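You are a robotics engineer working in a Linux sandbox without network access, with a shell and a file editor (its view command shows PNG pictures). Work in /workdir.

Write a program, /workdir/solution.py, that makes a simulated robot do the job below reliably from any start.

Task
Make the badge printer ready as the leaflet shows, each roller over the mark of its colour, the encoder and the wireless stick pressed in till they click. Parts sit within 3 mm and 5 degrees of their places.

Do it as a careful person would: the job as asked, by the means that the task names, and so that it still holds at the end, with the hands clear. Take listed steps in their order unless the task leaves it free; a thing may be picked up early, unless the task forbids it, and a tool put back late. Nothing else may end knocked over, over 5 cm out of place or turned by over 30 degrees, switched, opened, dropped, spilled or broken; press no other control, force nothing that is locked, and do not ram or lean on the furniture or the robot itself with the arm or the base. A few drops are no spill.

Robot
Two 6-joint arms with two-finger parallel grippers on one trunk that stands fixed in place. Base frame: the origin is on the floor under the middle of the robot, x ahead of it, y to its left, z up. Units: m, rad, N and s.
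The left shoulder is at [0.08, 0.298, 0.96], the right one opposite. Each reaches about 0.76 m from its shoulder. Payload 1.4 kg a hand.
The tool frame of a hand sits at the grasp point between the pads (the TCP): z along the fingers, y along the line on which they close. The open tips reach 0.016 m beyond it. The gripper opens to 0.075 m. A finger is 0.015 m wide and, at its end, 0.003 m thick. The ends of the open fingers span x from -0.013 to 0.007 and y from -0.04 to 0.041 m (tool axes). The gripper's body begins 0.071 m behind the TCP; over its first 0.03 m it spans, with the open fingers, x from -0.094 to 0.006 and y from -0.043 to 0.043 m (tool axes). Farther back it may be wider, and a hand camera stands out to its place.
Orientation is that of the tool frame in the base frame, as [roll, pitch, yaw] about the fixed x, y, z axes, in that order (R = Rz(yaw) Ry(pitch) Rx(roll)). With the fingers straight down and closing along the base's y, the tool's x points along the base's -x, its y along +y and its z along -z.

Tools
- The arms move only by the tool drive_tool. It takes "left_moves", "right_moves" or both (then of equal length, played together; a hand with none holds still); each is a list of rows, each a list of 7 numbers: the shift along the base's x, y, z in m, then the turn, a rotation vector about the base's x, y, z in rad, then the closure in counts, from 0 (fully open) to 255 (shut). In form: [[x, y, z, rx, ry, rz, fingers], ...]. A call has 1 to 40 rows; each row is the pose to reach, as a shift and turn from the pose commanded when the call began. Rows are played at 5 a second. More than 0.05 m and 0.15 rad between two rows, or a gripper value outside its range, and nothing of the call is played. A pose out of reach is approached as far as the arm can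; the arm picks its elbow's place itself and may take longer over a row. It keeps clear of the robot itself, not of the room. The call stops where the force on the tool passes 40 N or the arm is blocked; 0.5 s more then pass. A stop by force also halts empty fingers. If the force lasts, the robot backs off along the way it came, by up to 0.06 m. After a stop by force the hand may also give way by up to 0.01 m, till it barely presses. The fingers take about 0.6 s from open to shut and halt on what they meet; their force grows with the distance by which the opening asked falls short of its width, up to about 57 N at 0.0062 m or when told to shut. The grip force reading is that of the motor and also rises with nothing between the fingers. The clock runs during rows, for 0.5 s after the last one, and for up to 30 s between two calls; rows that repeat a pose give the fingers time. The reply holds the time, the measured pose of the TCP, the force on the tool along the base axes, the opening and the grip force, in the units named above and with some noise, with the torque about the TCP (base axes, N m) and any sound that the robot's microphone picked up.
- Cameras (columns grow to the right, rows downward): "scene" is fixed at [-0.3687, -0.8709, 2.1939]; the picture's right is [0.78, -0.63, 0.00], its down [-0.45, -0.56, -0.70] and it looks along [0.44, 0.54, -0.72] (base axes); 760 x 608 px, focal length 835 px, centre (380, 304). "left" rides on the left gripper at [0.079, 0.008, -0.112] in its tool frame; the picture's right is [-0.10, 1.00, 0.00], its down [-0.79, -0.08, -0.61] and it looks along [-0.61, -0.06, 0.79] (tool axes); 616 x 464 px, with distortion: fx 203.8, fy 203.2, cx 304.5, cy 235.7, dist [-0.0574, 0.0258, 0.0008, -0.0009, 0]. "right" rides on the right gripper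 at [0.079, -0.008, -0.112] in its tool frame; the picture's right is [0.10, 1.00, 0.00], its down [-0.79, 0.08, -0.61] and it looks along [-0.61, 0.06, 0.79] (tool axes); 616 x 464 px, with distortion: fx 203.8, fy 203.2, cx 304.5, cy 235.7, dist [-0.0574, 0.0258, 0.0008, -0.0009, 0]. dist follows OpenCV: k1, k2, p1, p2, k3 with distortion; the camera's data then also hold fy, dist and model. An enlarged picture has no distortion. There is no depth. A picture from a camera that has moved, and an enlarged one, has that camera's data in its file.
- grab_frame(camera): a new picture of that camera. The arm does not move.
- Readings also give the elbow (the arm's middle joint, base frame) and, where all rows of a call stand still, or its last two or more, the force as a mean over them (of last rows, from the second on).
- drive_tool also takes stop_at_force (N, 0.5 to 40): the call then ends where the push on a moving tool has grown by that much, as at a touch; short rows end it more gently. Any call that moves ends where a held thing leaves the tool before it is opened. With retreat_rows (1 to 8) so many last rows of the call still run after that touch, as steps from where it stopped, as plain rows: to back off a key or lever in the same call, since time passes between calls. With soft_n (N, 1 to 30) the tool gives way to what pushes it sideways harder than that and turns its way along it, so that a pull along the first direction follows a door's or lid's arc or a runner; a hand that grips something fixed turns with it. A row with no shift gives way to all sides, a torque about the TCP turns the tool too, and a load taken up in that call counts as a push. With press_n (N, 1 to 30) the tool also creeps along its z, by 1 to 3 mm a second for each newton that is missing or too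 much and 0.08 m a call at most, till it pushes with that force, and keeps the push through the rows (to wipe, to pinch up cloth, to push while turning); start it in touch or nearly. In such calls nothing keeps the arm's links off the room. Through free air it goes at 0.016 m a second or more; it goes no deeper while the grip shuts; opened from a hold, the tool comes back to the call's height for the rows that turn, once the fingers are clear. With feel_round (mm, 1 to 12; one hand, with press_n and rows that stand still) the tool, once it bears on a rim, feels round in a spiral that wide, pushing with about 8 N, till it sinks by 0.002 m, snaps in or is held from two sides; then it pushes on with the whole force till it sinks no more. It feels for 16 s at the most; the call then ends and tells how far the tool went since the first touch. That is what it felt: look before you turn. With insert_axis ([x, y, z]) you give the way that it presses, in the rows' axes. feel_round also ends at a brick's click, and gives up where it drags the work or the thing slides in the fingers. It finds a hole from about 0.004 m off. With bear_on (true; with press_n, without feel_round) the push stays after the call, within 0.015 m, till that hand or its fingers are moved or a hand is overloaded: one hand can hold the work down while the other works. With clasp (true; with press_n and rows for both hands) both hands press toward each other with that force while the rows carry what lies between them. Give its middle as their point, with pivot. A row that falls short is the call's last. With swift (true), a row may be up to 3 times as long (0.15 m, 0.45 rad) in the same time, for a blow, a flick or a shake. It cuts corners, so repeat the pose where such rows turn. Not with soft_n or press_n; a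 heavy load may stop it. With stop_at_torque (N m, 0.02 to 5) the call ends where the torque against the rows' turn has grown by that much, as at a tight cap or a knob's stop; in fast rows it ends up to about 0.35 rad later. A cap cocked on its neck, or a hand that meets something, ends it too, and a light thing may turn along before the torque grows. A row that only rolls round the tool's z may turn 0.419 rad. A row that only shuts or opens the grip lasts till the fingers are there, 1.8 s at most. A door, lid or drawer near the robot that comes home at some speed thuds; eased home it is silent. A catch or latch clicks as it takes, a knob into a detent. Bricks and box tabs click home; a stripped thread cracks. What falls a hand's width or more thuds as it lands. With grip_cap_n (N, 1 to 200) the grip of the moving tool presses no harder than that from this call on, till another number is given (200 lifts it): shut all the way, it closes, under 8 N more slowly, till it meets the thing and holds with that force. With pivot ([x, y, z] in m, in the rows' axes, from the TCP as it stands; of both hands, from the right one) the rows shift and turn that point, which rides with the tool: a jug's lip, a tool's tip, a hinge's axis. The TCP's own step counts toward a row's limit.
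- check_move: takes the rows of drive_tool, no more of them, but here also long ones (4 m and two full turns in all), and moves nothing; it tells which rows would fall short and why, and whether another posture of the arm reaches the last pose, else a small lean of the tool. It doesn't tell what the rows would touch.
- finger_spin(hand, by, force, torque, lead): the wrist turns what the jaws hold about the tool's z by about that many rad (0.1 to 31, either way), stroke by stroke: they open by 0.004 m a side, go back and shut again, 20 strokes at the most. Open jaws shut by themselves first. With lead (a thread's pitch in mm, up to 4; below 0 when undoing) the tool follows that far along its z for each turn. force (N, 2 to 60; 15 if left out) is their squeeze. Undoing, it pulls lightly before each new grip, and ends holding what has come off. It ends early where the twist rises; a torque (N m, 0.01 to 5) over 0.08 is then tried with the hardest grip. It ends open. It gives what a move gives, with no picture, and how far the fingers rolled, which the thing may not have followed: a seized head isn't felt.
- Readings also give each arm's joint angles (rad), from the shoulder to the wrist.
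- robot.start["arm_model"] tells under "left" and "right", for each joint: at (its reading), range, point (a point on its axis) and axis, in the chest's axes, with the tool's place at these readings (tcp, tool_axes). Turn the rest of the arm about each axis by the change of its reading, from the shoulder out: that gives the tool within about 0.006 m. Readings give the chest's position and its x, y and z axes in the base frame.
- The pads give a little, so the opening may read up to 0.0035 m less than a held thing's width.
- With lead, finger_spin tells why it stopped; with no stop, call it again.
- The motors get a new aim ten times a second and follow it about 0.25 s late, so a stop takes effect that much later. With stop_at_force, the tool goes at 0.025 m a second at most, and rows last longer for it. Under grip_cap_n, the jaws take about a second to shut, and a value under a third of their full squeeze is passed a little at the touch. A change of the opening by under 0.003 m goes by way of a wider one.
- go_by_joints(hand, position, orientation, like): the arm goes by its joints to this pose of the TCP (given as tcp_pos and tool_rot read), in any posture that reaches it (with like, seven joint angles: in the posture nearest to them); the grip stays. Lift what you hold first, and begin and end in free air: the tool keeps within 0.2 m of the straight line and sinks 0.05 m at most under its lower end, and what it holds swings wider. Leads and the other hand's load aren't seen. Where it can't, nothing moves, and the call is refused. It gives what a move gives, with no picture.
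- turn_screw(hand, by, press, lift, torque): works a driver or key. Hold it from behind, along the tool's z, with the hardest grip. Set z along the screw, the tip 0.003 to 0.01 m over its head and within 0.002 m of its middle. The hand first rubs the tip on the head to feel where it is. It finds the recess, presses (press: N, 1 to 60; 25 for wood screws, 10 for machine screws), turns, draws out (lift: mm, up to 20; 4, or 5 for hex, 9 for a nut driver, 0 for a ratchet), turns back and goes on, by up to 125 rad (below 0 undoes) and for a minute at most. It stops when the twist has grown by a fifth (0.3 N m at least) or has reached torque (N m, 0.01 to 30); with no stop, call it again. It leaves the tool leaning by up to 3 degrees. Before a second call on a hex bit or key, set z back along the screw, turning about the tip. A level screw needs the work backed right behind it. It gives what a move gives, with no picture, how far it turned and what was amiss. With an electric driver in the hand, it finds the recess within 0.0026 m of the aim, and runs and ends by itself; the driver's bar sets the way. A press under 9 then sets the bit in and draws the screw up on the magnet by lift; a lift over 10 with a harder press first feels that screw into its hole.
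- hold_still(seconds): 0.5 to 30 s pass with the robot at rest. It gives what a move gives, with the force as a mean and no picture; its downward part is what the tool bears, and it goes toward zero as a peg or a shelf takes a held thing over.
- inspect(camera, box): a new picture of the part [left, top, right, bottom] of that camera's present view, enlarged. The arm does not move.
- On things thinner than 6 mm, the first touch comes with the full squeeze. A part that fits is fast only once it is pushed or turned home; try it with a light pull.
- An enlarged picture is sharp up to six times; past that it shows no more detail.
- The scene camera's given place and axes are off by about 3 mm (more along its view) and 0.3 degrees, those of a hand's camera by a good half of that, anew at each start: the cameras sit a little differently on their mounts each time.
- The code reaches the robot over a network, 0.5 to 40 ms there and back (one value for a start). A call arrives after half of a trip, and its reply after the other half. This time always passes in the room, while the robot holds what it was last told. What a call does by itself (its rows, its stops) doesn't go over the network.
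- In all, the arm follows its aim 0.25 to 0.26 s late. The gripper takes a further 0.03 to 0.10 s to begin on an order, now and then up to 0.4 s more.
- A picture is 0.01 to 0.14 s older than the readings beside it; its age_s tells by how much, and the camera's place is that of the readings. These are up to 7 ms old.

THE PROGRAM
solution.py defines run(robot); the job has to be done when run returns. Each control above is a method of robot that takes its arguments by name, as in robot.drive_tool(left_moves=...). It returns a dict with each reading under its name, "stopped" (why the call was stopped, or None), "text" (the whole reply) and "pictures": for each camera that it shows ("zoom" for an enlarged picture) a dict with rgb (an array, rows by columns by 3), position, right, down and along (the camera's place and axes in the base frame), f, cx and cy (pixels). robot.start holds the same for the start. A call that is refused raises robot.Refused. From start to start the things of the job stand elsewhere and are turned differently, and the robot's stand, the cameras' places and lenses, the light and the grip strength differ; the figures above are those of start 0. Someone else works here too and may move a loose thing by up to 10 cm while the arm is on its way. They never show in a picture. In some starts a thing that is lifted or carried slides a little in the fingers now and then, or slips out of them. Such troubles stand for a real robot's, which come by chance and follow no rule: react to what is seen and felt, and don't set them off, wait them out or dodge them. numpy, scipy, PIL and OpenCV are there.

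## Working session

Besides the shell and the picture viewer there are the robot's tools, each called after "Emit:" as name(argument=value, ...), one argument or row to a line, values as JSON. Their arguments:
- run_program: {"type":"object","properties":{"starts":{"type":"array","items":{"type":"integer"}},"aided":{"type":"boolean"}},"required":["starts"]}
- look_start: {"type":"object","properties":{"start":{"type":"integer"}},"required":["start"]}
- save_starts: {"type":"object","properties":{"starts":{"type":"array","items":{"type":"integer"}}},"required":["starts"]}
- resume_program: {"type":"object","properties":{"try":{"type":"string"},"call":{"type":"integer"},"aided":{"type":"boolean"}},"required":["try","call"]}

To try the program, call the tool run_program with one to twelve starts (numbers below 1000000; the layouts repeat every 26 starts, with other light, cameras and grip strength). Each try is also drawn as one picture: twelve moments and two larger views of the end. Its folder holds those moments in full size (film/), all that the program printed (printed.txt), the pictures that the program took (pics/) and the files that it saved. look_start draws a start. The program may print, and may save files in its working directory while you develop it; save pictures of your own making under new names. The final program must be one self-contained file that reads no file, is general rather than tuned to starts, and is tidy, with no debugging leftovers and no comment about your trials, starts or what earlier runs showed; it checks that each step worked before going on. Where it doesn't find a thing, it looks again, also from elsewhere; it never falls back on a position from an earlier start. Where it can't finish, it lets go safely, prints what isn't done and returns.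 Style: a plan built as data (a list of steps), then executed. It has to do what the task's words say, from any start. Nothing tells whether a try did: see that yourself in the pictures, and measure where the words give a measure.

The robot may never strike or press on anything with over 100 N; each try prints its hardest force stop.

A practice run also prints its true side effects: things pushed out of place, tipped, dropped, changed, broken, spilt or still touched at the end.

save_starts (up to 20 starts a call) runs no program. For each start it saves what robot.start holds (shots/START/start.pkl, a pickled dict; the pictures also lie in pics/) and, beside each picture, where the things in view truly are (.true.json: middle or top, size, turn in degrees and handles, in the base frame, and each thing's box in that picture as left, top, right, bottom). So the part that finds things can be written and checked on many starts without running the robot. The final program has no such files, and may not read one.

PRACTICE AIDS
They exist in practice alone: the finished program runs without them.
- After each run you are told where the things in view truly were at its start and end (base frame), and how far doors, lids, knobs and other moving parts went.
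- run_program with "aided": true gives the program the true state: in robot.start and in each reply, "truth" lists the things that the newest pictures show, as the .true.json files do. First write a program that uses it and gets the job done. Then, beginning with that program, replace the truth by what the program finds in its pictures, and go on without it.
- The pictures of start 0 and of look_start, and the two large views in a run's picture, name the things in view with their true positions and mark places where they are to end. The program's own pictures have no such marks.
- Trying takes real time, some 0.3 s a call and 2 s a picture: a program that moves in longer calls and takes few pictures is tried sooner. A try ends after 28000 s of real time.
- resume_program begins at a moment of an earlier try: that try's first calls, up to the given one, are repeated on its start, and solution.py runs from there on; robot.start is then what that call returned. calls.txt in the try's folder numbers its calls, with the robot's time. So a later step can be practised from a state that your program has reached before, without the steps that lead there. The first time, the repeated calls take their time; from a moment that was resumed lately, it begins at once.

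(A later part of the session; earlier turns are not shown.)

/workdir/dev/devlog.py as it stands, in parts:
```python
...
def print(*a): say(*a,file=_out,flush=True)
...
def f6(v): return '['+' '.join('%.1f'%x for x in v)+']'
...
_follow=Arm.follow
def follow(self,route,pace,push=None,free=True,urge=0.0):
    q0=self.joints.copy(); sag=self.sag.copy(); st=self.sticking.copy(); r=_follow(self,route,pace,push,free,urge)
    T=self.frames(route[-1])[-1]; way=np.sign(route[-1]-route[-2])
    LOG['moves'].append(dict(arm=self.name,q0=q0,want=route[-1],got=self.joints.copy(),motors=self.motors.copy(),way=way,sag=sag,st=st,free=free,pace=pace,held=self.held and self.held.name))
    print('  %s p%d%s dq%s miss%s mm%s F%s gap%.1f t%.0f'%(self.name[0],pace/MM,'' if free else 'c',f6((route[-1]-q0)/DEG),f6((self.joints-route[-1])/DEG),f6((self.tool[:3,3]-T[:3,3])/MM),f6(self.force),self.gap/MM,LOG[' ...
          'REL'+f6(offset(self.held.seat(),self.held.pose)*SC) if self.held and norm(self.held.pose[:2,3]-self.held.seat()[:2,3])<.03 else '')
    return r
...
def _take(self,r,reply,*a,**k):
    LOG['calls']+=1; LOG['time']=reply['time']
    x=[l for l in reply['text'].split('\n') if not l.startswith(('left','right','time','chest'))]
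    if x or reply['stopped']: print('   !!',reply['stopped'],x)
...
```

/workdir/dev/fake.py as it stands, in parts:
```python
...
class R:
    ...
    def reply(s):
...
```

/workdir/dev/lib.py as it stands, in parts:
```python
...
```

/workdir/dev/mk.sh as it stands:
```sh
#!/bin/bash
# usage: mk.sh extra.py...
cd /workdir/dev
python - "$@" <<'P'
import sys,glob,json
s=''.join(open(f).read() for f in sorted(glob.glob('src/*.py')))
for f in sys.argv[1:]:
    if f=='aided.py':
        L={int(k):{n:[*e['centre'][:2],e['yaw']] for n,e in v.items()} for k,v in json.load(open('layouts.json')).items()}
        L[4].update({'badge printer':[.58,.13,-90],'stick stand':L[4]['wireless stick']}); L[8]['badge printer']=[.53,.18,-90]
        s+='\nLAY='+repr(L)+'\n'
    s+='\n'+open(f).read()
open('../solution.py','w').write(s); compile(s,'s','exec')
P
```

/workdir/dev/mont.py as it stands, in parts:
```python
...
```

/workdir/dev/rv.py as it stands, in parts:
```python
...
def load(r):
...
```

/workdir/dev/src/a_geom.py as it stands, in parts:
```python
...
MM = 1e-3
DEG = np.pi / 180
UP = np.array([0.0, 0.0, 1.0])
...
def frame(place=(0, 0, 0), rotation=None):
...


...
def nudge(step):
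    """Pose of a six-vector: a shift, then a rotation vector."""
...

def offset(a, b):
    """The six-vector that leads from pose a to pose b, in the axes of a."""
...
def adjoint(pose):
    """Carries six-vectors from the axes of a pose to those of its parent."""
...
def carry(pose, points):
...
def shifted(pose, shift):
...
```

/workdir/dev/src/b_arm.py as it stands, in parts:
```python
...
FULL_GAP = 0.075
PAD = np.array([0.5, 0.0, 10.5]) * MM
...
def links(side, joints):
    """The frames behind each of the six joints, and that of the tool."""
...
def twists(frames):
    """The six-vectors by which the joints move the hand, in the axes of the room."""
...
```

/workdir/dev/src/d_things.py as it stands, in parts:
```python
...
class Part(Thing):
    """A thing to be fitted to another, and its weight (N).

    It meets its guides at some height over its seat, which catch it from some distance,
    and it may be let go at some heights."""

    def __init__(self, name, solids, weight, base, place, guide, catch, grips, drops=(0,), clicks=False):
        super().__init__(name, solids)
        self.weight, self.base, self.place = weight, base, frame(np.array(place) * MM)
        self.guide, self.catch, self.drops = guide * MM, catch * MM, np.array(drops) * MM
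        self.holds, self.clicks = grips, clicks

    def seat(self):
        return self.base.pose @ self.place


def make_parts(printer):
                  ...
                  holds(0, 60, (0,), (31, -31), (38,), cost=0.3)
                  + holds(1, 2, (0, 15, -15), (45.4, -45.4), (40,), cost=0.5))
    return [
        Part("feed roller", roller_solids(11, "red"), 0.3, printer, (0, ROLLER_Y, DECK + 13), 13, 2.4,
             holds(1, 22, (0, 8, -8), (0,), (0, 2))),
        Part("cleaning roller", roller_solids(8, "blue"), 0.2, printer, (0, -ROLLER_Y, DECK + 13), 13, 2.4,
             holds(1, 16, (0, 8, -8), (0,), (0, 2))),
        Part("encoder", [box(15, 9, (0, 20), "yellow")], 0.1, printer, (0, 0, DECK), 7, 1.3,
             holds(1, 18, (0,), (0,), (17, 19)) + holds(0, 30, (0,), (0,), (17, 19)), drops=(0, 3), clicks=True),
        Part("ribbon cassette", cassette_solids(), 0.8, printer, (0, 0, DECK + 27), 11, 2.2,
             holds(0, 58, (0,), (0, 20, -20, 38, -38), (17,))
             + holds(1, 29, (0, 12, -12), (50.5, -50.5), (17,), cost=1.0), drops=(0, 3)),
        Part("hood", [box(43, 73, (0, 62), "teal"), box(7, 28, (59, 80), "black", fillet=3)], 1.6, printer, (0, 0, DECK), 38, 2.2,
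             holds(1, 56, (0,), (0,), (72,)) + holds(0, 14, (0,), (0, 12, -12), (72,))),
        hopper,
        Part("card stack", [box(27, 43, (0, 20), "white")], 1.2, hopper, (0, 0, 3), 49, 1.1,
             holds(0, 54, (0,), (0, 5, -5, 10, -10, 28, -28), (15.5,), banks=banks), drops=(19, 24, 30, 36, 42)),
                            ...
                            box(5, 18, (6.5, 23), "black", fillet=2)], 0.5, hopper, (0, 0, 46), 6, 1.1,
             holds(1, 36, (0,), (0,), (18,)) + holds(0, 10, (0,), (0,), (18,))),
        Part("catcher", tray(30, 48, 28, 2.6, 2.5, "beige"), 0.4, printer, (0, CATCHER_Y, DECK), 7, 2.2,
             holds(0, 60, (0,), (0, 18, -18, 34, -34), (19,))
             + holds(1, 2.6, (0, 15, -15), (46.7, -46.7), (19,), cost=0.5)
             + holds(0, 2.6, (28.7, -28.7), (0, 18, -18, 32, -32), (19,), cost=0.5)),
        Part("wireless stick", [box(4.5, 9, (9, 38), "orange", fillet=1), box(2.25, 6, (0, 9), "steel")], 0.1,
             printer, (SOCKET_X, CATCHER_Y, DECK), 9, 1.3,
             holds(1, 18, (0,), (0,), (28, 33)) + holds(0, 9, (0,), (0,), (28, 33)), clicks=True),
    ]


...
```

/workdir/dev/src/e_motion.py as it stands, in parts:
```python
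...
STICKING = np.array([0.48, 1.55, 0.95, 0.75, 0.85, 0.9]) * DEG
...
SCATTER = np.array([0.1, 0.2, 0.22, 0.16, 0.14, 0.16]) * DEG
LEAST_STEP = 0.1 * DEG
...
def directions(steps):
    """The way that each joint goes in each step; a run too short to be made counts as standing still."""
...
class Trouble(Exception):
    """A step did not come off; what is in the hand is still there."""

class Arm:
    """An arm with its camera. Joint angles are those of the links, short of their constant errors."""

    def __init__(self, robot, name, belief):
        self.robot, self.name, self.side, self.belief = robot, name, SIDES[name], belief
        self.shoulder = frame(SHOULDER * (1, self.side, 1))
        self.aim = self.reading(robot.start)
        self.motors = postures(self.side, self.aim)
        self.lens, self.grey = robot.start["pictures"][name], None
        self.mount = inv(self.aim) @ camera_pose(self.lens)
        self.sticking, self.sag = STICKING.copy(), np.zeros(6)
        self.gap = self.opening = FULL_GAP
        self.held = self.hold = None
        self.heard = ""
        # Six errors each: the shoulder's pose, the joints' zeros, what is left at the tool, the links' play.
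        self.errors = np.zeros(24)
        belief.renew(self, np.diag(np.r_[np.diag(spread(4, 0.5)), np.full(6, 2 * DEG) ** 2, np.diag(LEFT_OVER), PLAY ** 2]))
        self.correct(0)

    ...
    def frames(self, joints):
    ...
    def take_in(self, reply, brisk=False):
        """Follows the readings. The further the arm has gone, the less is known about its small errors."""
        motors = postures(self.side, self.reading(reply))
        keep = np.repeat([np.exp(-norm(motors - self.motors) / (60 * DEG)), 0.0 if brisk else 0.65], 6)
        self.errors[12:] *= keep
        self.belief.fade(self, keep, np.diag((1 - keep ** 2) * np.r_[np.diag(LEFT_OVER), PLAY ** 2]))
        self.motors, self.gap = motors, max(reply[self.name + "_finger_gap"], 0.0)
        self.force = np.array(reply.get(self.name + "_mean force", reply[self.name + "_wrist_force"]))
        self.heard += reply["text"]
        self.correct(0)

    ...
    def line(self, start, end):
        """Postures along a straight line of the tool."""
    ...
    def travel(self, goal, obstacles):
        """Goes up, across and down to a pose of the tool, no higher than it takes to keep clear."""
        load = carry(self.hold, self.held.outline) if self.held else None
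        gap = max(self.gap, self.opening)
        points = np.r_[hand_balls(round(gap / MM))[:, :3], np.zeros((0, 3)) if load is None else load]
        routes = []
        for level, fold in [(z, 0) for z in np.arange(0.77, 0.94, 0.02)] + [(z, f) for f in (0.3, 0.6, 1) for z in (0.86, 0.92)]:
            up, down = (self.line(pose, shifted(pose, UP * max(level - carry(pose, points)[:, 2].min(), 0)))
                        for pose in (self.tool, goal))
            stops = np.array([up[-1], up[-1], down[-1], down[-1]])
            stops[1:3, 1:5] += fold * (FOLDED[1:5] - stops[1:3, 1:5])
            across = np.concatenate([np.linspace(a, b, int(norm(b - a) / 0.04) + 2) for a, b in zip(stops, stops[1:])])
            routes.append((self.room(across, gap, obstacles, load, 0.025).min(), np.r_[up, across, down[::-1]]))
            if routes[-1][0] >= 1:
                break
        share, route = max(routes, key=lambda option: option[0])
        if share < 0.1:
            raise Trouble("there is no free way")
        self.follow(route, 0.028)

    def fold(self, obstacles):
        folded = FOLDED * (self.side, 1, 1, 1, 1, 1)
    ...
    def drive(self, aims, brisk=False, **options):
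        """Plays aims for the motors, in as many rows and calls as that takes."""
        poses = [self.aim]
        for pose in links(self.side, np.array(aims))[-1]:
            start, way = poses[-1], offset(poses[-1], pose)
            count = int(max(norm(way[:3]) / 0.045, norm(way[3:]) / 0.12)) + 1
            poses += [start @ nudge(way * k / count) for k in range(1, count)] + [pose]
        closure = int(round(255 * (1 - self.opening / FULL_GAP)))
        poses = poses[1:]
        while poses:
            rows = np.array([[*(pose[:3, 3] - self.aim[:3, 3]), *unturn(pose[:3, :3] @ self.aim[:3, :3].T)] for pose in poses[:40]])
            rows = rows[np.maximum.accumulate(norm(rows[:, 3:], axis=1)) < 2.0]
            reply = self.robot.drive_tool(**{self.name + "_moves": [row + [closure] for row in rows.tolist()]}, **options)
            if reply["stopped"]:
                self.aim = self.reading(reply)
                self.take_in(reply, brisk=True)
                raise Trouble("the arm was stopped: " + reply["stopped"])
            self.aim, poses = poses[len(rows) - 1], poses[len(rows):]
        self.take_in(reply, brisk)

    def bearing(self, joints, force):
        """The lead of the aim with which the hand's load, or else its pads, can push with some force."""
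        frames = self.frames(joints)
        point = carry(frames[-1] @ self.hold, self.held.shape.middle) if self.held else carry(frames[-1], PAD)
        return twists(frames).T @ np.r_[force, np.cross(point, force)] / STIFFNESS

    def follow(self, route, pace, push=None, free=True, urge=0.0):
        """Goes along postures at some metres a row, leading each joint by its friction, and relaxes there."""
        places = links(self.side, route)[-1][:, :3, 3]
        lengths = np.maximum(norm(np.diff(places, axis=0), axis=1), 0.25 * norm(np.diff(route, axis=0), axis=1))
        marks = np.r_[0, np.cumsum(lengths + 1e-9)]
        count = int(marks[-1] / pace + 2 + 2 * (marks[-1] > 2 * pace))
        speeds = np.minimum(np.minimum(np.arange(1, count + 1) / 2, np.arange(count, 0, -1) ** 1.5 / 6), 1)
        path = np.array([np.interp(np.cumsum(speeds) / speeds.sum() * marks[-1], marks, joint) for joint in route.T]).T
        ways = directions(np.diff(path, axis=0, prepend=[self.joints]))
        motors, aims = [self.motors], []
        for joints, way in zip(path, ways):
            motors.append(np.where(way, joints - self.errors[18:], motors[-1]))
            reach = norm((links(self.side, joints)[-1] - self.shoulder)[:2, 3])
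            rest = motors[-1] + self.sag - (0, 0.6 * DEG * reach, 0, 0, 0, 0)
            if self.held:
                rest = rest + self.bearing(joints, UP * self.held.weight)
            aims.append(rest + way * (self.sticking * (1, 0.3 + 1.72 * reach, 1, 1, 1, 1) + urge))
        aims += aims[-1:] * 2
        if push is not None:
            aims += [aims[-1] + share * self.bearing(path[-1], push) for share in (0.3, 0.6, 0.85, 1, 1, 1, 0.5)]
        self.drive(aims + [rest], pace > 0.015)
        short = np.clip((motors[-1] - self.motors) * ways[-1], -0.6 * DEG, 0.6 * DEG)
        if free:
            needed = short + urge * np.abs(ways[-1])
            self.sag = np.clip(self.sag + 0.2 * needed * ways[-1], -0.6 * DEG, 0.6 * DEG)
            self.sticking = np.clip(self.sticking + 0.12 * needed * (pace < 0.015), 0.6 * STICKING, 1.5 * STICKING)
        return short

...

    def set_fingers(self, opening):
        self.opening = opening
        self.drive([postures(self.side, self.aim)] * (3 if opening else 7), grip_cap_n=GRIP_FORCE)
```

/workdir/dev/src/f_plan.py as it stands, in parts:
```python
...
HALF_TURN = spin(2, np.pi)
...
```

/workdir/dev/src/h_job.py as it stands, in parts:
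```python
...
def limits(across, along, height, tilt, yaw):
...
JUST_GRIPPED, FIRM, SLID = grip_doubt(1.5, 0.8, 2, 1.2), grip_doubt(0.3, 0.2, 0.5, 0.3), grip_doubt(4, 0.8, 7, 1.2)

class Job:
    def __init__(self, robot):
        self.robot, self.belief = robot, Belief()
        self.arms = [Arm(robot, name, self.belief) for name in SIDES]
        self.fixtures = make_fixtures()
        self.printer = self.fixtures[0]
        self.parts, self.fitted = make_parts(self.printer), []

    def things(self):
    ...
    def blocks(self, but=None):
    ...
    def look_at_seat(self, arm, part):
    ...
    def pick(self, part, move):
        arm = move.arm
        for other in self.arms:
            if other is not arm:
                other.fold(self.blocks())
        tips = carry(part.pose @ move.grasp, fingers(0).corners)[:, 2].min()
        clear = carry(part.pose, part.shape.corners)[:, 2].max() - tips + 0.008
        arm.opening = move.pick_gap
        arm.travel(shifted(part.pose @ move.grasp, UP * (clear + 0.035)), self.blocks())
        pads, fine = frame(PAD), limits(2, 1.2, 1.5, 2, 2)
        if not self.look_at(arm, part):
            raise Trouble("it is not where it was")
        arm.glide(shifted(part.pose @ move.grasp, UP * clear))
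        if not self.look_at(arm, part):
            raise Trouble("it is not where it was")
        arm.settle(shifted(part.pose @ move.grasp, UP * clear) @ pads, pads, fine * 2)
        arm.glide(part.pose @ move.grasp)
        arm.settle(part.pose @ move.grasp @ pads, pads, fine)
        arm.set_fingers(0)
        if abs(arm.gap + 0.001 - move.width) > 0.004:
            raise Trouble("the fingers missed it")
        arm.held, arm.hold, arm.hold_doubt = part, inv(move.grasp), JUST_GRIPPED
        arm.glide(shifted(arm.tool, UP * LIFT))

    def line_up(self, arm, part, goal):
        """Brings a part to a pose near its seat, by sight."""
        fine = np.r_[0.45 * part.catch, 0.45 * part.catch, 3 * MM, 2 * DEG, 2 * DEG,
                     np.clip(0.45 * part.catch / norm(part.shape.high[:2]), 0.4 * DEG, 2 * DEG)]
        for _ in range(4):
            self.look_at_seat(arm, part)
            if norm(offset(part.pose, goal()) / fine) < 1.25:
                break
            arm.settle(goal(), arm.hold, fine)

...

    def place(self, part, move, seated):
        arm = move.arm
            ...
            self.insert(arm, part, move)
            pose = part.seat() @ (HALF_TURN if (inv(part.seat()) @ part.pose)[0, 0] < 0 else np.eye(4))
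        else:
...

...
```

Emit:
run_program(
  starts=[9,5,0],
  aided=true,
)

```text
start 9: the program ran to its end; ended at 206 s after 117 calls; force stops 0; side effects: none; picture: runs/015_start9/film.png
truly, at the start (base frame, m): feed roller middle [0.413, 0.072, 0.757], turned -105.0 degrees; cleaning roller middle [0.425, 0.118, 0.757], turned -105.0 degrees; ribbon cassette middle [0.445, 0.434, 0.754], turned -13.0 degrees; printer hood middle [0.612, 0.394, 0.78], turned 12.0 degrees; card hopper middle [0.39, -0.301, 0.766], turned -122.0 degrees; blank card stack middle [0.509, -0.254, 0.75], turned 3.0 degrees; card weight middle [0.562, -0.381, 0.75], turned 126.0 degrees; hopper lid middle [0.43, -0.116, 0.751], turned -22.0 degrees; card catcher middle [0.757, -0.33, 0.754], turned -163.0 degrees; card encoder middle [0.38, 0.206, 0.75], turned 85.0 degrees; wireless stick middle [0.469, -0.012, 0.769], turned -85.0 degrees; roller rest middle [0.419, 0.094, 0.752], turned -105.0 degrees; stick stand middle [0.469, -0.012, 0.749], turned -85.0 degrees; badge printer middle [0.58, 0.03, 0.79], turned -90.0 degrees
truly, at the end (base frame, m): feed roller middle [0.413, 0.072, 0.757], turned -105.0 degrees; cleaning roller middle [0.425, 0.118, 0.757], turned -105.0 degrees; ribbon cassette middle [0.445, 0.434, 0.754], turned -13.0 degrees; printer hood middle [0.612, 0.394, 0.78], turned 12.0 degrees; card hopper middle [0.468, -0.355, 0.766], turned -125.0 degrees; blank card stack middle [0.509, -0.254, 0.75], turned 3.0 degrees; card weight middle [0.562, -0.381, 0.75], turned 126.0 degrees; hopper lid middle [0.43, -0.116, 0.751], turned -22.0 degrees; card catcher middle [0.757, -0.33, 0.754], turned -163.0 degrees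; card encoder middle [0.58, 0.03, 0.812], turned 89.0 degrees; wireless stick middle [0.54, 0.154, 0.821], turned -90.0 degrees; stick stand middle [0.468, -0.011, 0.749], turned -85.0 degrees; badge printer middle [0.58, 0.03, 0.79], turned -90.0 degrees; roller rest middle [0.419, 0.094, 0.752], turned -105.0 degrees
.2 0.1 15.8 0.0 -0.0 -0.2] -> [8.3 -1.2 -0.6 -0.8 -2.8 -0.1] F [0.8 -0.5 4.7] dt9 stopped in row 3 (left hand): it sank and bears again, or is held from two sides; the commanded pose is now the measured one ['the left tool went since the first touch: [0.0023, -0.0001, -0.0089]', 'stopped in row 3 (left hand): it sank and bears again, or is held from two sides; the commanded pose is now the measured one']
wireless stick (0, 2.5) [-0.1 2.7 15.9 -0.4 -0.0 1.2] -> [8.5 0.3 -0.5 -1.1 -2.4 1.2] F [0.1 -0.0 3.1] dt6 stopped in row 3 (left hand): it sank and bears again, or is held from two sides; the commanded pose is now the measured one ['the left tool went since the first touch: [0.002, -0.0004, -0.0089]', 'stopped in row 3 (left hand): it sank and bears again, or is held from two sides; the commanded pose is now the measured one']
wireless stick (-2.5, -1) [-2.5 -1.1 15.7 -0.1 -0.5 -0.7] -> [8.4 -0.4 -0.3 -1.8 -4.8 -0.2] F [-0.3 -0.1 5.4] dt13 stopped in row 3 (left hand): it sank and bears again, or is held from two sides; the commanded pose is now the measured one ['the left tool went since the first touch: [0.002, 0.0037, -0.0089]', 'stopped in row 3 (left hand): it sank and bears again, or is held from two sides; the commanded pose is now the measured one']
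wireless stick (1, -3) [0.8 -3.1 10.8 -0.3 0.2 -0.0] -> [8.6 -5.4 -0.6 -1.1 -2.3 -0.0] F [-0.3 0.1 4.8] dt10 stopped in row 3 (left hand): it sank and bears again, or is held from two sides; the commanded pose is now the measured one ['the left tool went since the first touch: [0.0024, -0.0006, -0.009]', 'stopped in row 3 (left hand): it sank and bears again, or is held from two sides; the commanded pose is now the measured one']
encoder (2, 2) [2.4 1.9 9.3 -0.4 -1.7 -0.7] -> [0.5 -0.1 -0.2 0.2 -0.8 -1.6] F [-3.6 -0.3 7.3] dt12 stopped in row 3 (left hand): it sank and bears again, or is held from two sides; the commanded pose is now the measured one ['the left tool went since the first touch: [-0.0023, -0.0017, -0.007]', 'heard: snap', 'stopped in row 3 (left hand): it sank and bears again, or is held from two sides; the commanded pose is now the measured one']
Traceback (most recent call last):
  File "solution.py", line 1464, in run
    job.fit(P['hopper'])
    ~~~~~~~^^^^^^^^^^^^^
  File "solution.py", line 1323, in fit
    self.pick(part, move)
    ~~~~~~~~~^^^^^^^^^^^^
  File "solution.py", line 1233, in pick
    raise Trouble("it is not where it was")
<run_path>.Trouble: it is not where it was

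start 5: the program ran to its end; ended at 385 s after 190 calls; force stops 1, the hardest at 40 N; side effects: none; picture: runs/015_start5/film.png
truly, at the start (base frame, m): feed roller middle [0.427, 0.216, 0.757], turned -116.0 degrees; cleaning roller middle [0.447, 0.26, 0.757], turned -116.0 degrees; ribbon cassette middle [0.481, 0.457, 0.754], turned -160.0 degrees; printer hood middle [0.736, 0.515, 0.78], turned -63.0 degrees; card hopper middle [0.619, -0.129, 0.766], turned -85.0 degrees; blank card stack middle [0.497, -0.166, 0.75], turned 49.0 degrees; card weight middle [0.529, -0.285, 0.75], turned -87.0 degrees; hopper lid middle [0.442, -0.017, 0.751], turned -132.0 degrees; card catcher middle [0.759, -0.286, 0.754], turned -168.0 degrees; card encoder middle [0.348, 0.041, 0.75], turned -115.0 degrees; wireless stick middle [0.404, 0.11, 0.769], turned -118.0 degrees; stick stand middle [0.404, 0.11, 0.749], turned -118.0 degrees; roller rest middle [0.437, 0.237, 0.752], turned -116.0 degrees; badge printer middle [0.58, 0.13, 0.79], turned -90.0 degrees
truly, at the end (base frame, m): feed roller middle [0.427, 0.216, 0.757], turned -116.0 degrees; cleaning roller middle [0.447, 0.26, 0.757], turned -116.0 degrees; ribbon cassette middle [0.481, 0.457, 0.754], turned -160.0 degrees; printer hood middle [0.736, 0.515, 0.78], turned -63.0 degrees; card hopper middle [0.579, -0.001, 0.828], turned -90.0 degrees; blank card stack middle [0.497, -0.166, 0.75], turned 49.0 degrees; card weight middle [0.529, -0.285, 0.75], turned -87.0 degrees; hopper lid middle [0.579, 0.0, 0.859], turned -90.0 degrees; card catcher middle [0.759, -0.286, 0.754], turned -168.0 degrees; card encoder middle [0.585, 0.13, 0.816], turned -90.0 degrees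; wireless stick middle [0.541, 0.256, 0.821], turned -89.0 degrees; badge printer middle [0.58, 0.13, 0.79], turned -90.0 degrees; stick stand middle [0.404, 0.11, 0.749], turned -118.0 degrees; roller rest middle [0.437, 0.237, 0.752], turned -116.0 degrees; printer leaflet middle [0.842, 0.169, 0.873], turned -89.0 degrees
wireless stick (2.5, 0) [2.7 0.2 14.1 0.1 -0.2 -0.0] -> [11.1 -1.4 -1.1 -0.5 -5.3 0.8] F [-0.2 0.4 6.2] dt20 None ['the left tool went since the first touch: [-0.0001, -0.001, -0.0003]']
wireless stick (0, 2.5) [0.0 2.4 14.9 0.1 0.4 0.4] -> [8.0 4.1 -2.6 -1.3 -1.1 0.1] F [-0.2 0.1 5.9] dt18 stopped in row 3 (left hand): it sank and bears again, or is held from two sides; the commanded pose is now the measured one ['the left tool went since the first touch: [0.0038, 0.0027, -0.0089]', 'stopped in row 3 (left hand): it sank and bears again, or is held from two sides; the commanded pose is now the measured one']
wireless stick (-2.5, -1) [-2.7 -1.1 15.5 -0.1 -0.0 -0.0] -> [4.2 -2.5 6.8 -0.8 -4.6 0.4] F [-0.4 0.4 6.4] dt19 None ['the left tool went since the first touch: [-0.0003, -0.0007, -0.0002]']
wireless stick (1, -3) [0.7 -3.1 15.9 0.3 0.9 1.0] -> [9.0 -2.6 -2.0 -0.7 -1.1 0.6] F [-0.2 0.0 5.4] dt13 stopped in row 3 (left hand): it sank and bears again, or is held from two sides; the commanded pose is now the measured one ['the left tool went since the first touch: [0.0041, 0.0015, -0.009]', 'stopped in row 3 (left hand): it sank and bears again, or is held from two sides; the commanded pose is now the measured one']
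encoder (2, 2) [1.9 1.7 8.6 0.5 0.3 -0.5] -> [11.2 -0.2 5.2 -1.6 -6.6 -0.4] F [-0.2 0.1 7.5] dt19 None ['the left tool went since the first touch: [0.0014, 0.0006, -0.0012]']
hopper lid (2.5, 0) [2.4 0.6 10.4 0.0 0.6 0.1] -> [2.7 -0.2 -0.5 -0.3 -0.7 -1.3] F [-2.5 0.0 4.4] dt19 None ['the left tool went since the first touch: [0.0, 0.0019, 0.0013]', 'stops so far: 1, the hardest at 40 N']
hopper lid (0, -2.5) [-0.3 -2.7 7.9 -1.0 1.7 -0.1] -> [3.7 -4.7 3.0 -3.8 0.5 0.1] F [-2.1 0.3 4.6] dt19 None ['the left tool went since the first touch: [-0.0002, 0.0017, -0.0019]', 'stops so far: 1, the hardest at 40 N']

start 0: the program ran to its end; ended at 378 s after 190 calls; force stops 0; side effects: none; picture: runs/015_start0/film.png
truly, at the start (base frame, m): feed roller middle [0.331, 0.367, 0.757], turned -91.0 degrees; cleaning roller middle [0.332, 0.415, 0.757], turned -91.0 degrees; ribbon cassette middle [0.442, 0.677, 0.754], turned 147.0 degrees; printer hood middle [0.607, 0.552, 0.78], turned 86.0 degrees; card hopper middle [0.607, -0.008, 0.766], turned 177.0 degrees; blank card stack middle [0.481, -0.15, 0.75], turned 120.0 degrees; card weight middle [0.428, -0.275, 0.75], turned 68.0 degrees; hopper lid middle [0.355, 0.085, 0.751], turned -175.0 degrees; card catcher middle [0.635, -0.098, 0.754], turned 179.0 degrees; card encoder middle [0.418, 0.292, 0.75], turned -58.0 degrees; wireless stick middle [0.42, 0.22, 0.769], turned -63.0 degrees; roller rest middle [0.331, 0.391, 0.752], turned -91.0 degrees; stick stand middle [0.42, 0.22, 0.749], turned -63.0 degrees; badge printer middle [0.53, 0.23, 0.79], turned -90.0 degrees
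truly, at the end (base frame, m): feed roller middle [0.331, 0.367, 0.757], turned -91.0 degrees; cleaning roller middle [0.332, 0.415, 0.757], turned -91.0 degrees; ribbon cassette middle [0.442, 0.677, 0.754], turned 147.0 degrees; printer hood middle [0.607, 0.552, 0.78], turned 86.0 degrees; card hopper middle [0.53, 0.099, 0.828], turned 90.0 degrees; blank card stack middle [0.481, -0.15, 0.75], turned 120.0 degrees; card weight middle [0.428, -0.275, 0.75], turned 68.0 degrees; hopper lid middle [0.531, 0.099, 0.859], turned -90.0 degrees; card catcher middle [0.635, -0.098, 0.754], turned 179.0 degrees; card encoder middle [0.534, 0.23, 0.816], turned -90.0 degrees; wireless stick middle [0.311, 0.475, 0.744], turned -17.0 degrees; badge printer middle [0.53, 0.23, 0.79], turned -90.0 degrees; stick stand middle [0.421, 0.219, 0.749], turned -63.0 degrees; printer leaflet middle [0.788, 0.189, 0.873], turned -85.0 degrees; roller rest middle [0.331, 0.391, 0.752], turned -91.0 degrees
wireless stick (2.5, 0) [2.5 -0.6 15.3 -0.1 -0.0 -0.3] -> [9.4 0.7 -1.3 0.5 0.7 -0.2] F [-0.2 -0.1 6.3] dt20 None ['the left tool went since the first touch: [0.0016, 0.0, -0.0003]']
wireless stick (0, 2.5) [0.8 2.4 13.4 0.2 0.2 -0.4] -> [2.9 2.7 7.9 1.7 -2.9 -0.4] F [-0.1 -0.1 6.5] dt18 None ['the left tool went since the first touch: [-0.0006, -0.0008, -0.0001]']
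wireless stick (-2.5, -1) [-2.8 -0.9 15.1 0.6 0.2 0.3] -> [2.2 -0.4 7.8 2.0 -3.2 0.2] F [0.0 -0.0 6.5] dt19 None ['the left tool went since the first touch: [-0.0008, -0.001, -0.0002]']
wireless stick (1, -3) [1.3 -3.0 15.0 0.1 0.1 -1.3] -> [2.4 -3.0 7.9 1.3 -2.9 -1.3] F [-0.0 0.1 6.5] dt19 None ['the left tool went since the first touch: [-0.0008, -0.0008, 0.0]']
encoder (2, 2) [2.2 1.8 7.6 0.1 0.7 -0.7] -> [10.2 -0.0 5.2 -0.6 -5.8 -0.5] F [-0.6 -0.1 8.1] dt19 None ['the left tool went since the first touch: [0.0013, -0.0009, -0.0012]']
hopper lid (2.5, 0) [1.9 -0.1 10.9 0.2 -0.2 0.1] -> [-1.3 0.9 0.0 -0.3 -1.2 0.0] F [0.8 -0.5 3.3] dt8 stopped in row 3 (left hand): it sank and bears again, or is held from two sides; the commanded pose is now the measured one ['the left tool went since the first touch: [0.0027, -0.0009, -0.006]', 'stopped in row 3 (left hand): it sank and bears again, or is held from two sides; the commanded pose is now the measured one']
hopper lid (0, -2.5) [0.4 -2.7 9.9 0.5 -0.4 0.3] -> [0.0 -1.2 0.7 -1.2 -1.0 0.0] F [-0.8 -0.1 4.5] dt18 None ['the left tool went since the first touch: [-0.0005, 0.0007, -0.0036]']
```

```bash
cd /workdir; python -c "
import json;t=json.load(open('shots/5/pics/000_scene.true.json'));t=t if isinstance(t,list) else t.get('things',t);print(t[0],t[1])"; grep -n -B4 -A2 '!!' runs/015_start5/log.txt | grep -B4 -A2 "passed\|blocked" | cut -c1-230 | head -30
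```

```text
{'name': 'feed roller', 'centre': [0.427, 0.216, 0.757], 'size': [0.022, 0.076, 0.022], 'yaw': -116.0, 'tilt': 13, 'foot_top_z': [0.744, 0.77], 'box': [236, 337, 279, 353]} {'name': 'cleaning roller', 'centre': [0.447, 0.26, 0.757], 'size': [0.016, 0.076, 0.016], 'yaw': -116.0, 'tilt': 12, 'foot_top_z': [0.747, 0.766], 'box': [240, 330, 277, 341]}
211-    pic45 encoder q0.39 n9 d[-0.0 0.0 -0.0 -0.0 -0.0 -0.0] sd[0.3 0.2 0.3 0.3 0.5 0.3] 0.0s
212-    pic45 encoder q0.42 n10 d[-1.9 0.1 0.7 0.0 1.2 -0.2] sd[4.5 0.9 4.0 1.2 7.0 1.2] 0.0s
213-    pic45 printer q0.49 n276 d[-1.3 0.7 -2.9 0.0 0.2 0.0] sd[0.9 1.2 0.9 0.2 0.2 0.2] 0.2s
214-    pic45 printer q0.49 n276 d[-1.2 0.7 -2.9 0.0 0.2 0.0] sd[3.7 3.8 3.6 0.6 0.6 0.6] 0.2s
215:   !! stopped in row 1 (left hand): the force on the tool passed its limit at 40 N (the readings are from after the stop); the commanded pose is now the measured one ['stops so far: 1, the hardest at 40 N', 'stopped in row 1 (
216:   !! None ['stops so far: 1, the hardest at 40 N']
217:   !! None ['stops so far: 1, the hardest at 40 N']
```

```bash
cd /workdir/dev; python - <<'E'
p='src/e_motion.py'; s=open(p).read()
a=s.index('    def follow(self'); b=s.index('    def set_fingers')
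s=s[:a]+'''    def follow(self, route, pace, push=None, urge=0.0):
        """Goes along postures at some metres a row, leading each joint by its friction, and relaxes there.

        Tells by how much each joint fell short."""
        places = links(self.side, route)[-1][:, :3, 3]
        lengths = np.maximum(norm(np.diff(places, axis=0), axis=1), 0.25 * norm(np.diff(route, axis=0), axis=1))
        marks = np.r_[0, np.cumsum(lengths + 1e-9)]
        count = int(marks[-1] / pace + 2 + 2 * (marks[-1] > 2 * pace))
        speeds = np.minimum(np.minimum(np.arange(1, count + 1) / 2, np.arange(count, 0, -1) ** 1.5 / 6), 1)
        path = np.array([np.interp(np.cumsum(speeds) / speeds.sum() * marks[-1], marks, joint) for joint in route.T]).T
        ways = directions(np.diff(path, axis=0, prepend=[self.joints]))
        motors, aims = self.motors, []
        for joints, way in zip(path, ways):
            motors = np.where(way, joints - self.errors[18:], motors)
            reach = norm((links(self.side, joints)[-1] - self.shoulder)[:2, 3])
            rest = motors + self.sag - (0, 0.6 * DEG * reach, 0, 0, 0, 0)
            if self.held:
                rest = rest + self.bearing(joints, UP * self.held.weight)
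            aims.append(rest + way * (self.sticking * (1, 0.3 + 1.72 * reach, 1, 1, 1, 1) + urge))
        aims += aims[-1:] * 2
        if push is not None:
            aims += [aims[-1] + share * self.bearing(path[-1], push) for share in (0.3, 0.6, 0.85, 1, 1, 1, 0.5)]
        self.drive(aims + [rest], pace > 0.015)
        short = np.clip((motors - self.motors) * ways[-1], -0.6 * DEG, 0.6 * DEG)
        self.lack = (short + urge * np.abs(ways[-1]), ways[-1], pace < 0.015)
        return short

    def adapt(self):
        """Learns friction and sag from the last move, which met nothing."""
        needed, way, slow = self.lack
        self.sag = np.clip(self.sag + 0.2 * needed * way, -0.6 * DEG, 0.6 * DEG)
        self.sticking = np.clip(self.sticking + 0.15 * needed * slow, 0.6 * STICKING, 1.6 * STICKING)

    def glide(self, goal):
        self.follow(self.line(self.tool, goal), 0.008)
        self.adapt()

    def motions(self, focus):
        """How each joint moves a frame on the tool, in that frame's axes."""
        return adjoint(inv(self.tool @ focus)) @ twists(self.frames(self.joints))

    def settle(self, goal, focus, measure, tries=4):
        """Brings a frame on the tool near a pose, by some measure of the miss, moving as few joints as will do."""
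        urge = np.zeros(6)
        for _ in range(tries):
            miss, effects = measure @ offset(self.tool @ focus, goal), measure @ self.motions(focus)
            options = []
            for chosen in product((0, 1), repeat=6):
                used = effects * chosen
                step = np.linalg.solve(used.T @ used + np.eye(6) / (4 * DEG) ** 2, used.T @ miss)
                if np.all(np.abs(step[np.flatnonzero(chosen)]) > LEAST_STEP):
                    options.append((np.sum((miss - used @ step) ** 2) + np.sum((used * SCATTER) ** 2), step))
            step = min(options, key=lambda option: option[0])[1]
            if norm(miss) < 1 or not step.any():
                break
            urge += 0.35 * self.follow(np.array([self.joints, self.joints + step]), 0.005, urge=urge)
            self.adapt()

'''+s[b:]
s=s.replace('''        self.follow(route, 0.028)
''','''        self.follow(route, 0.028)
        self.adapt()
''')
s=s.replace('''        self.held = self.hold = None
''','''        self.held = self.hold = self.hold_doubt = self.lack = None
''')
s=s.replace('''        self.force = np.array(reply.get(self.name + "_mean force", reply[self.name + "_wrist_force"]))
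''','')
s=s.replace('''        self.take_in(reply, brisk)

''','''        self.take_in(reply, brisk)
        if self.held and self.gap < 0.5 * self.grip:
            part, self.held = self.held, None
            raise Lost(part, "it slipped out of the fingers")

''')
s=s.replace('''class Arm:
''','''class Lost(Trouble):
    """A part is neither in the hand nor where it should be."""

    def __init__(self, part, why):
        super().__init__(why)
        self.part = part


class Arm:
''')
s=s.replace('self.gap = self.opening = FULL_GAP','self.gap = self.opening = self.grip = FULL_GAP')
open(p,'w').write(s)

p='src/d_things.py'; s=open(p).read()
s=s.replace('drops=(0,), clicks=False)','drops=(0,), click=0)').replace('self.holds, self.clicks = grips, clicks','self.holds, self.click = grips, click')
s=s.replace('drops=(0, 3), clicks=True)','drops=(0, 3), click=10)').replace('(28, 33)), clicks=True)','(28, 33)), click=17)')
s=s.replace('''    and it may be let go at some heights."""''','''    it may be let go at some heights, and it may take some force to click."""''')
open(p,'w').write(s)

p='src/h_job.py'; s=open(p).read()
a=s.index('    def line_up('); b=s.index('    def place(')
s=s[:a]+'''    def line_up(self, arm, part, gate):
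        """Brings a part, by sight, to where a turn of the shoulder alone takes it down through a pose."""
        across = 0.4 * part.catch
        sizes = np.r_[across, across, 3 * MM, 1.7 * DEG, 1.7 * DEG, np.clip(across / norm(part.shape.high[:2]), 0.4 * DEG, 2 * DEG)]
        for left in range(4, -1, -1):
            self.look_at_seat(arm, part)
            dip = arm.motions(arm.hold)[:, 1]
            shear = np.eye(6) - np.outer(dip / dip[2] * (1, 1, 0, 1, 1, 1), np.eye(6)[2])
            goal, measure = gate() @ nudge(dip / dip[2] * HOVER), shear / sizes[:, None]
            if not left or norm(measure @ offset(part.pose, goal)) < 1.3:
                return dip
            arm.settle(goal, arm.hold, measure, 3)

    def lower(self, arm, part, goal, beyond):
        """Lowers a part in short steps until it is down or goes no further; tells the height that is left."""
        urge, height = np.zeros(6), part.pose[2, 3] - goal[2, 3]
        while height > 0.0015:
            way, step = goal[:2, 3] - part.pose[:2, 3], min(height + beyond, 0.009)
            short = arm.follow(arm.line(arm.tool, shifted(arm.tool, np.r_[way, -step])), 0.004, urge=urge)
            before, height = height, part.pose[2, 3] - goal[2, 3]
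            if before - height < 0.0012:
                break
            urge += 0.5 * short
        return height

    def press(self, arm, force):
        arm.follow(arm.line(arm.tool, shifted(arm.tool, -UP * 0.002)), 0.008, -UP * force)

    def push_home(self, arm, part, goal, beyond):
        """Takes a part down to a pose, with a push where it catches or has to click; tells whether it got there."""
        if part.click:
            for force in (part.click, 1.4 * part.click):
                self.press(arm, force)
                if "snap" in arm.heard or part.pose[2, 3] - goal[2, 3] > part.guide - 0.002:
                    break
            return "snap" in arm.heard
        height = self.lower(arm, part, goal, beyond)
        while height > 0.0025:
            self.press(arm, NUDGE)
            before, height = height, self.lower(arm, part, goal, beyond)
            if before - height < 0.002:
                break
        self.look_at_seat(arm, part)
        return part.pose[2, 3] - goal[2, 3] < min(0.003, part.guide / 2)

    def insert(self, arm, part, move):
        """Tries to enter a part into its guides, each time where they are then likeliest to be."""
        flip = half_turns(part.seat(), move.target.pose)
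        drop = round(move.target.pose[2, 3] - part.seat()[2, 3], 3) * (not part.click)
        level, spot, odds = part.guide, np.zeros(2), np.exp(-norm(SPOTS, axis=1) / 0.0007)

        def goal(height):
            return part.seat() @ frame((*spot, height)) @ flip

        arm.heard = ""
        arm.travel(goal(level + 0.025) @ inv(arm.hold), self.blocks(part))
        self.look_at_seat(arm, part)
        for _ in range(ENTRIES):
            arm.glide(goal(level + HOVER) @ inv(arm.hold))
            dip = self.line_up(arm, part, lambda: goal(level))
            depth = part.pose[2, 3] - goal(level - 0.004)[2, 3]
            arm.follow(np.array([arm.joints, arm.joints - np.eye(6)[1] * depth / dip[2]]), 0.004)
            tried = carry(inv(part.seat()), part.pose[:3, 3])[:2]
            if self.push_home(arm, part, goal(drop), 0.002 * (drop == 0)):
                return
            height = part.pose[2, 3] - part.seat()[2, 3]
            level = part.guide if height > part.guide - 0.008 else height
            odds *= 1 - 0.6 * caught(SPOTS - tried, part.catch)
            spot = SPOTS[np.argmax(caught(SPOTS[:, None] - SPOTS, part.catch) @ odds)]
            arm.glide(shifted(arm.tool, UP * (level + HOVER + 0.004 - height)))
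        raise Trouble("it does not go in")

'''+s[b:]
s=s.replace('''        pads, fine = frame(PAD), limits(2, 1.2, 1.5, 2, 2)''','''        pads, fine = frame(PAD), np.diag(1 / limits(2, 1.2, 1.5, 2, 2))''').replace('pads, fine * 2)','pads, fine / 2)')
s=s.replace('arm.held, arm.hold, arm.hold_doubt = part, inv(move.grasp), JUST_GRIPPED','arm.held, arm.hold, arm.hold_doubt, arm.grip = part, inv(move.grasp), JUST_GRIPPED, arm.gap')
s=s.replace('pose = part.seat() @ (HALF_TURN if (inv(part.seat()) @ part.pose)[0, 0] < 0 else np.eye(4))','pose = part.seat() @ half_turns(part.seat(), part.pose)')
s=s.replace('''class Job:''','''HOVER, NUDGE, ENTRIES = 0.006, 5.0, 16
SPOTS = np.array(list(product(np.linspace(-4, 4, 21) * MM, repeat=2)))


def caught(misses, catch):
    """The chance that guides catch a part that seems to miss them by some shifts."""
    return 1 / (1 + np.sum((misses / catch) ** 4, -1))


def half_turns(seat, pose):
    return HALF_TURN if (inv(seat) @ pose)[0, 0] < 0 else np.eye(4)


class Job:''')
open(p,'w').write(s)

p='devlog.py'; s=open(p).read()
s=s.replace('def follow(self,route,pace,push=None,free=True,urge=0.0):','def follow(self,route,pace,push=None,urge=0.0):\n    free=pace!=.004').replace('_follow(self,route,pace,push,free,urge)','_follow(self,route,pace,push,urge)')
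s=s.replace("'' if free else 'c'","'' if push is None else ' push%d'%-push[2]").replace("F%s gap","gap").replace(",f6(self.force),",",")
s=s.replace("if not l.startswith(('left','right','time','chest'))]","if not l.startswith(('left','right','time','chest','stops so far'))]")
open(p,'w').write(s)
E
cat > t33.py <<'E'
from lib import *
odds=np.exp(-norm(SPOTS,axis=1)/0.0007); spot=np.zeros(2)
for i in range(16):
    odds*=1-0.6*caught(SPOTS-spot,0.0013); spot=SPOTS[np.argmax(caught(SPOTS[:,None]-SPOTS,0.0013)@odds)]; print(spot*1000,end=' ')
E
python t33.py; ./mk.sh devlog.py aided.py && python fake.py 1 | tail -5; tail -3 /tmp/log.txt
```

```text
[0. 0.] [0. 0.] [0. 0.] [-0.8  0.4] [ 1.2 -0.4] [-0.4 -1.6] [0.4 1.6] [-2.  0.] [2. 0.] [ 0.4 -2. ] [-0.8  2. ] [1.6 1.6] [-2.  -1.2] [ 1.6 -1.6] [-2.   1.2] [-0.8 -2.4]   File "/workdir/solution.py", line 1487, in run
    t=[t for t in r['truth'] if t['name']==NAMES[p.name]]; say(t and {k:v for k,v in t[0].items() if k in ('centre','yaw','size','tilt')})
                  ~^^^^^^^^^
KeyError: 'truth'

  fingers 32.0 -> 32.1
  r p8 dq[0.0 -0.8 -10.6 11.4 -0.0 0.0] miss[0.0 -0.2 0.0 0.0 0.0 0.0] mm[-0.0 0.1 0.7] gap32.1 t344 
  r p28 dq[-0.0 1.1 10.6 -11.4 -0.0 -0.0] miss[0.0 -0.1 0.0 -0.0 0.0 0.0] mm[0.0 -0.0 0.6] gap32.1 t346 
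```

```bash
cd /workdir/dev; python - <<'E'
from lib import *
ims=[]
for r in ('015_start5',):
    P=sorted(glob.glob('/workdir/runs/%s/pics/*_zoom.png'%r))
    ims=[cv2.resize(cv2.imread(P[i-1]),(500,375),interpolation=cv2.INTER_AREA) for i in (1,4,5,8,9,10,11,12,13)]
cv2.imwrite('ov.png',np.vstack([np.hstack(ims[i:i+3]) for i in range(0,9,3)]))
E
```

```text
(no output)
```

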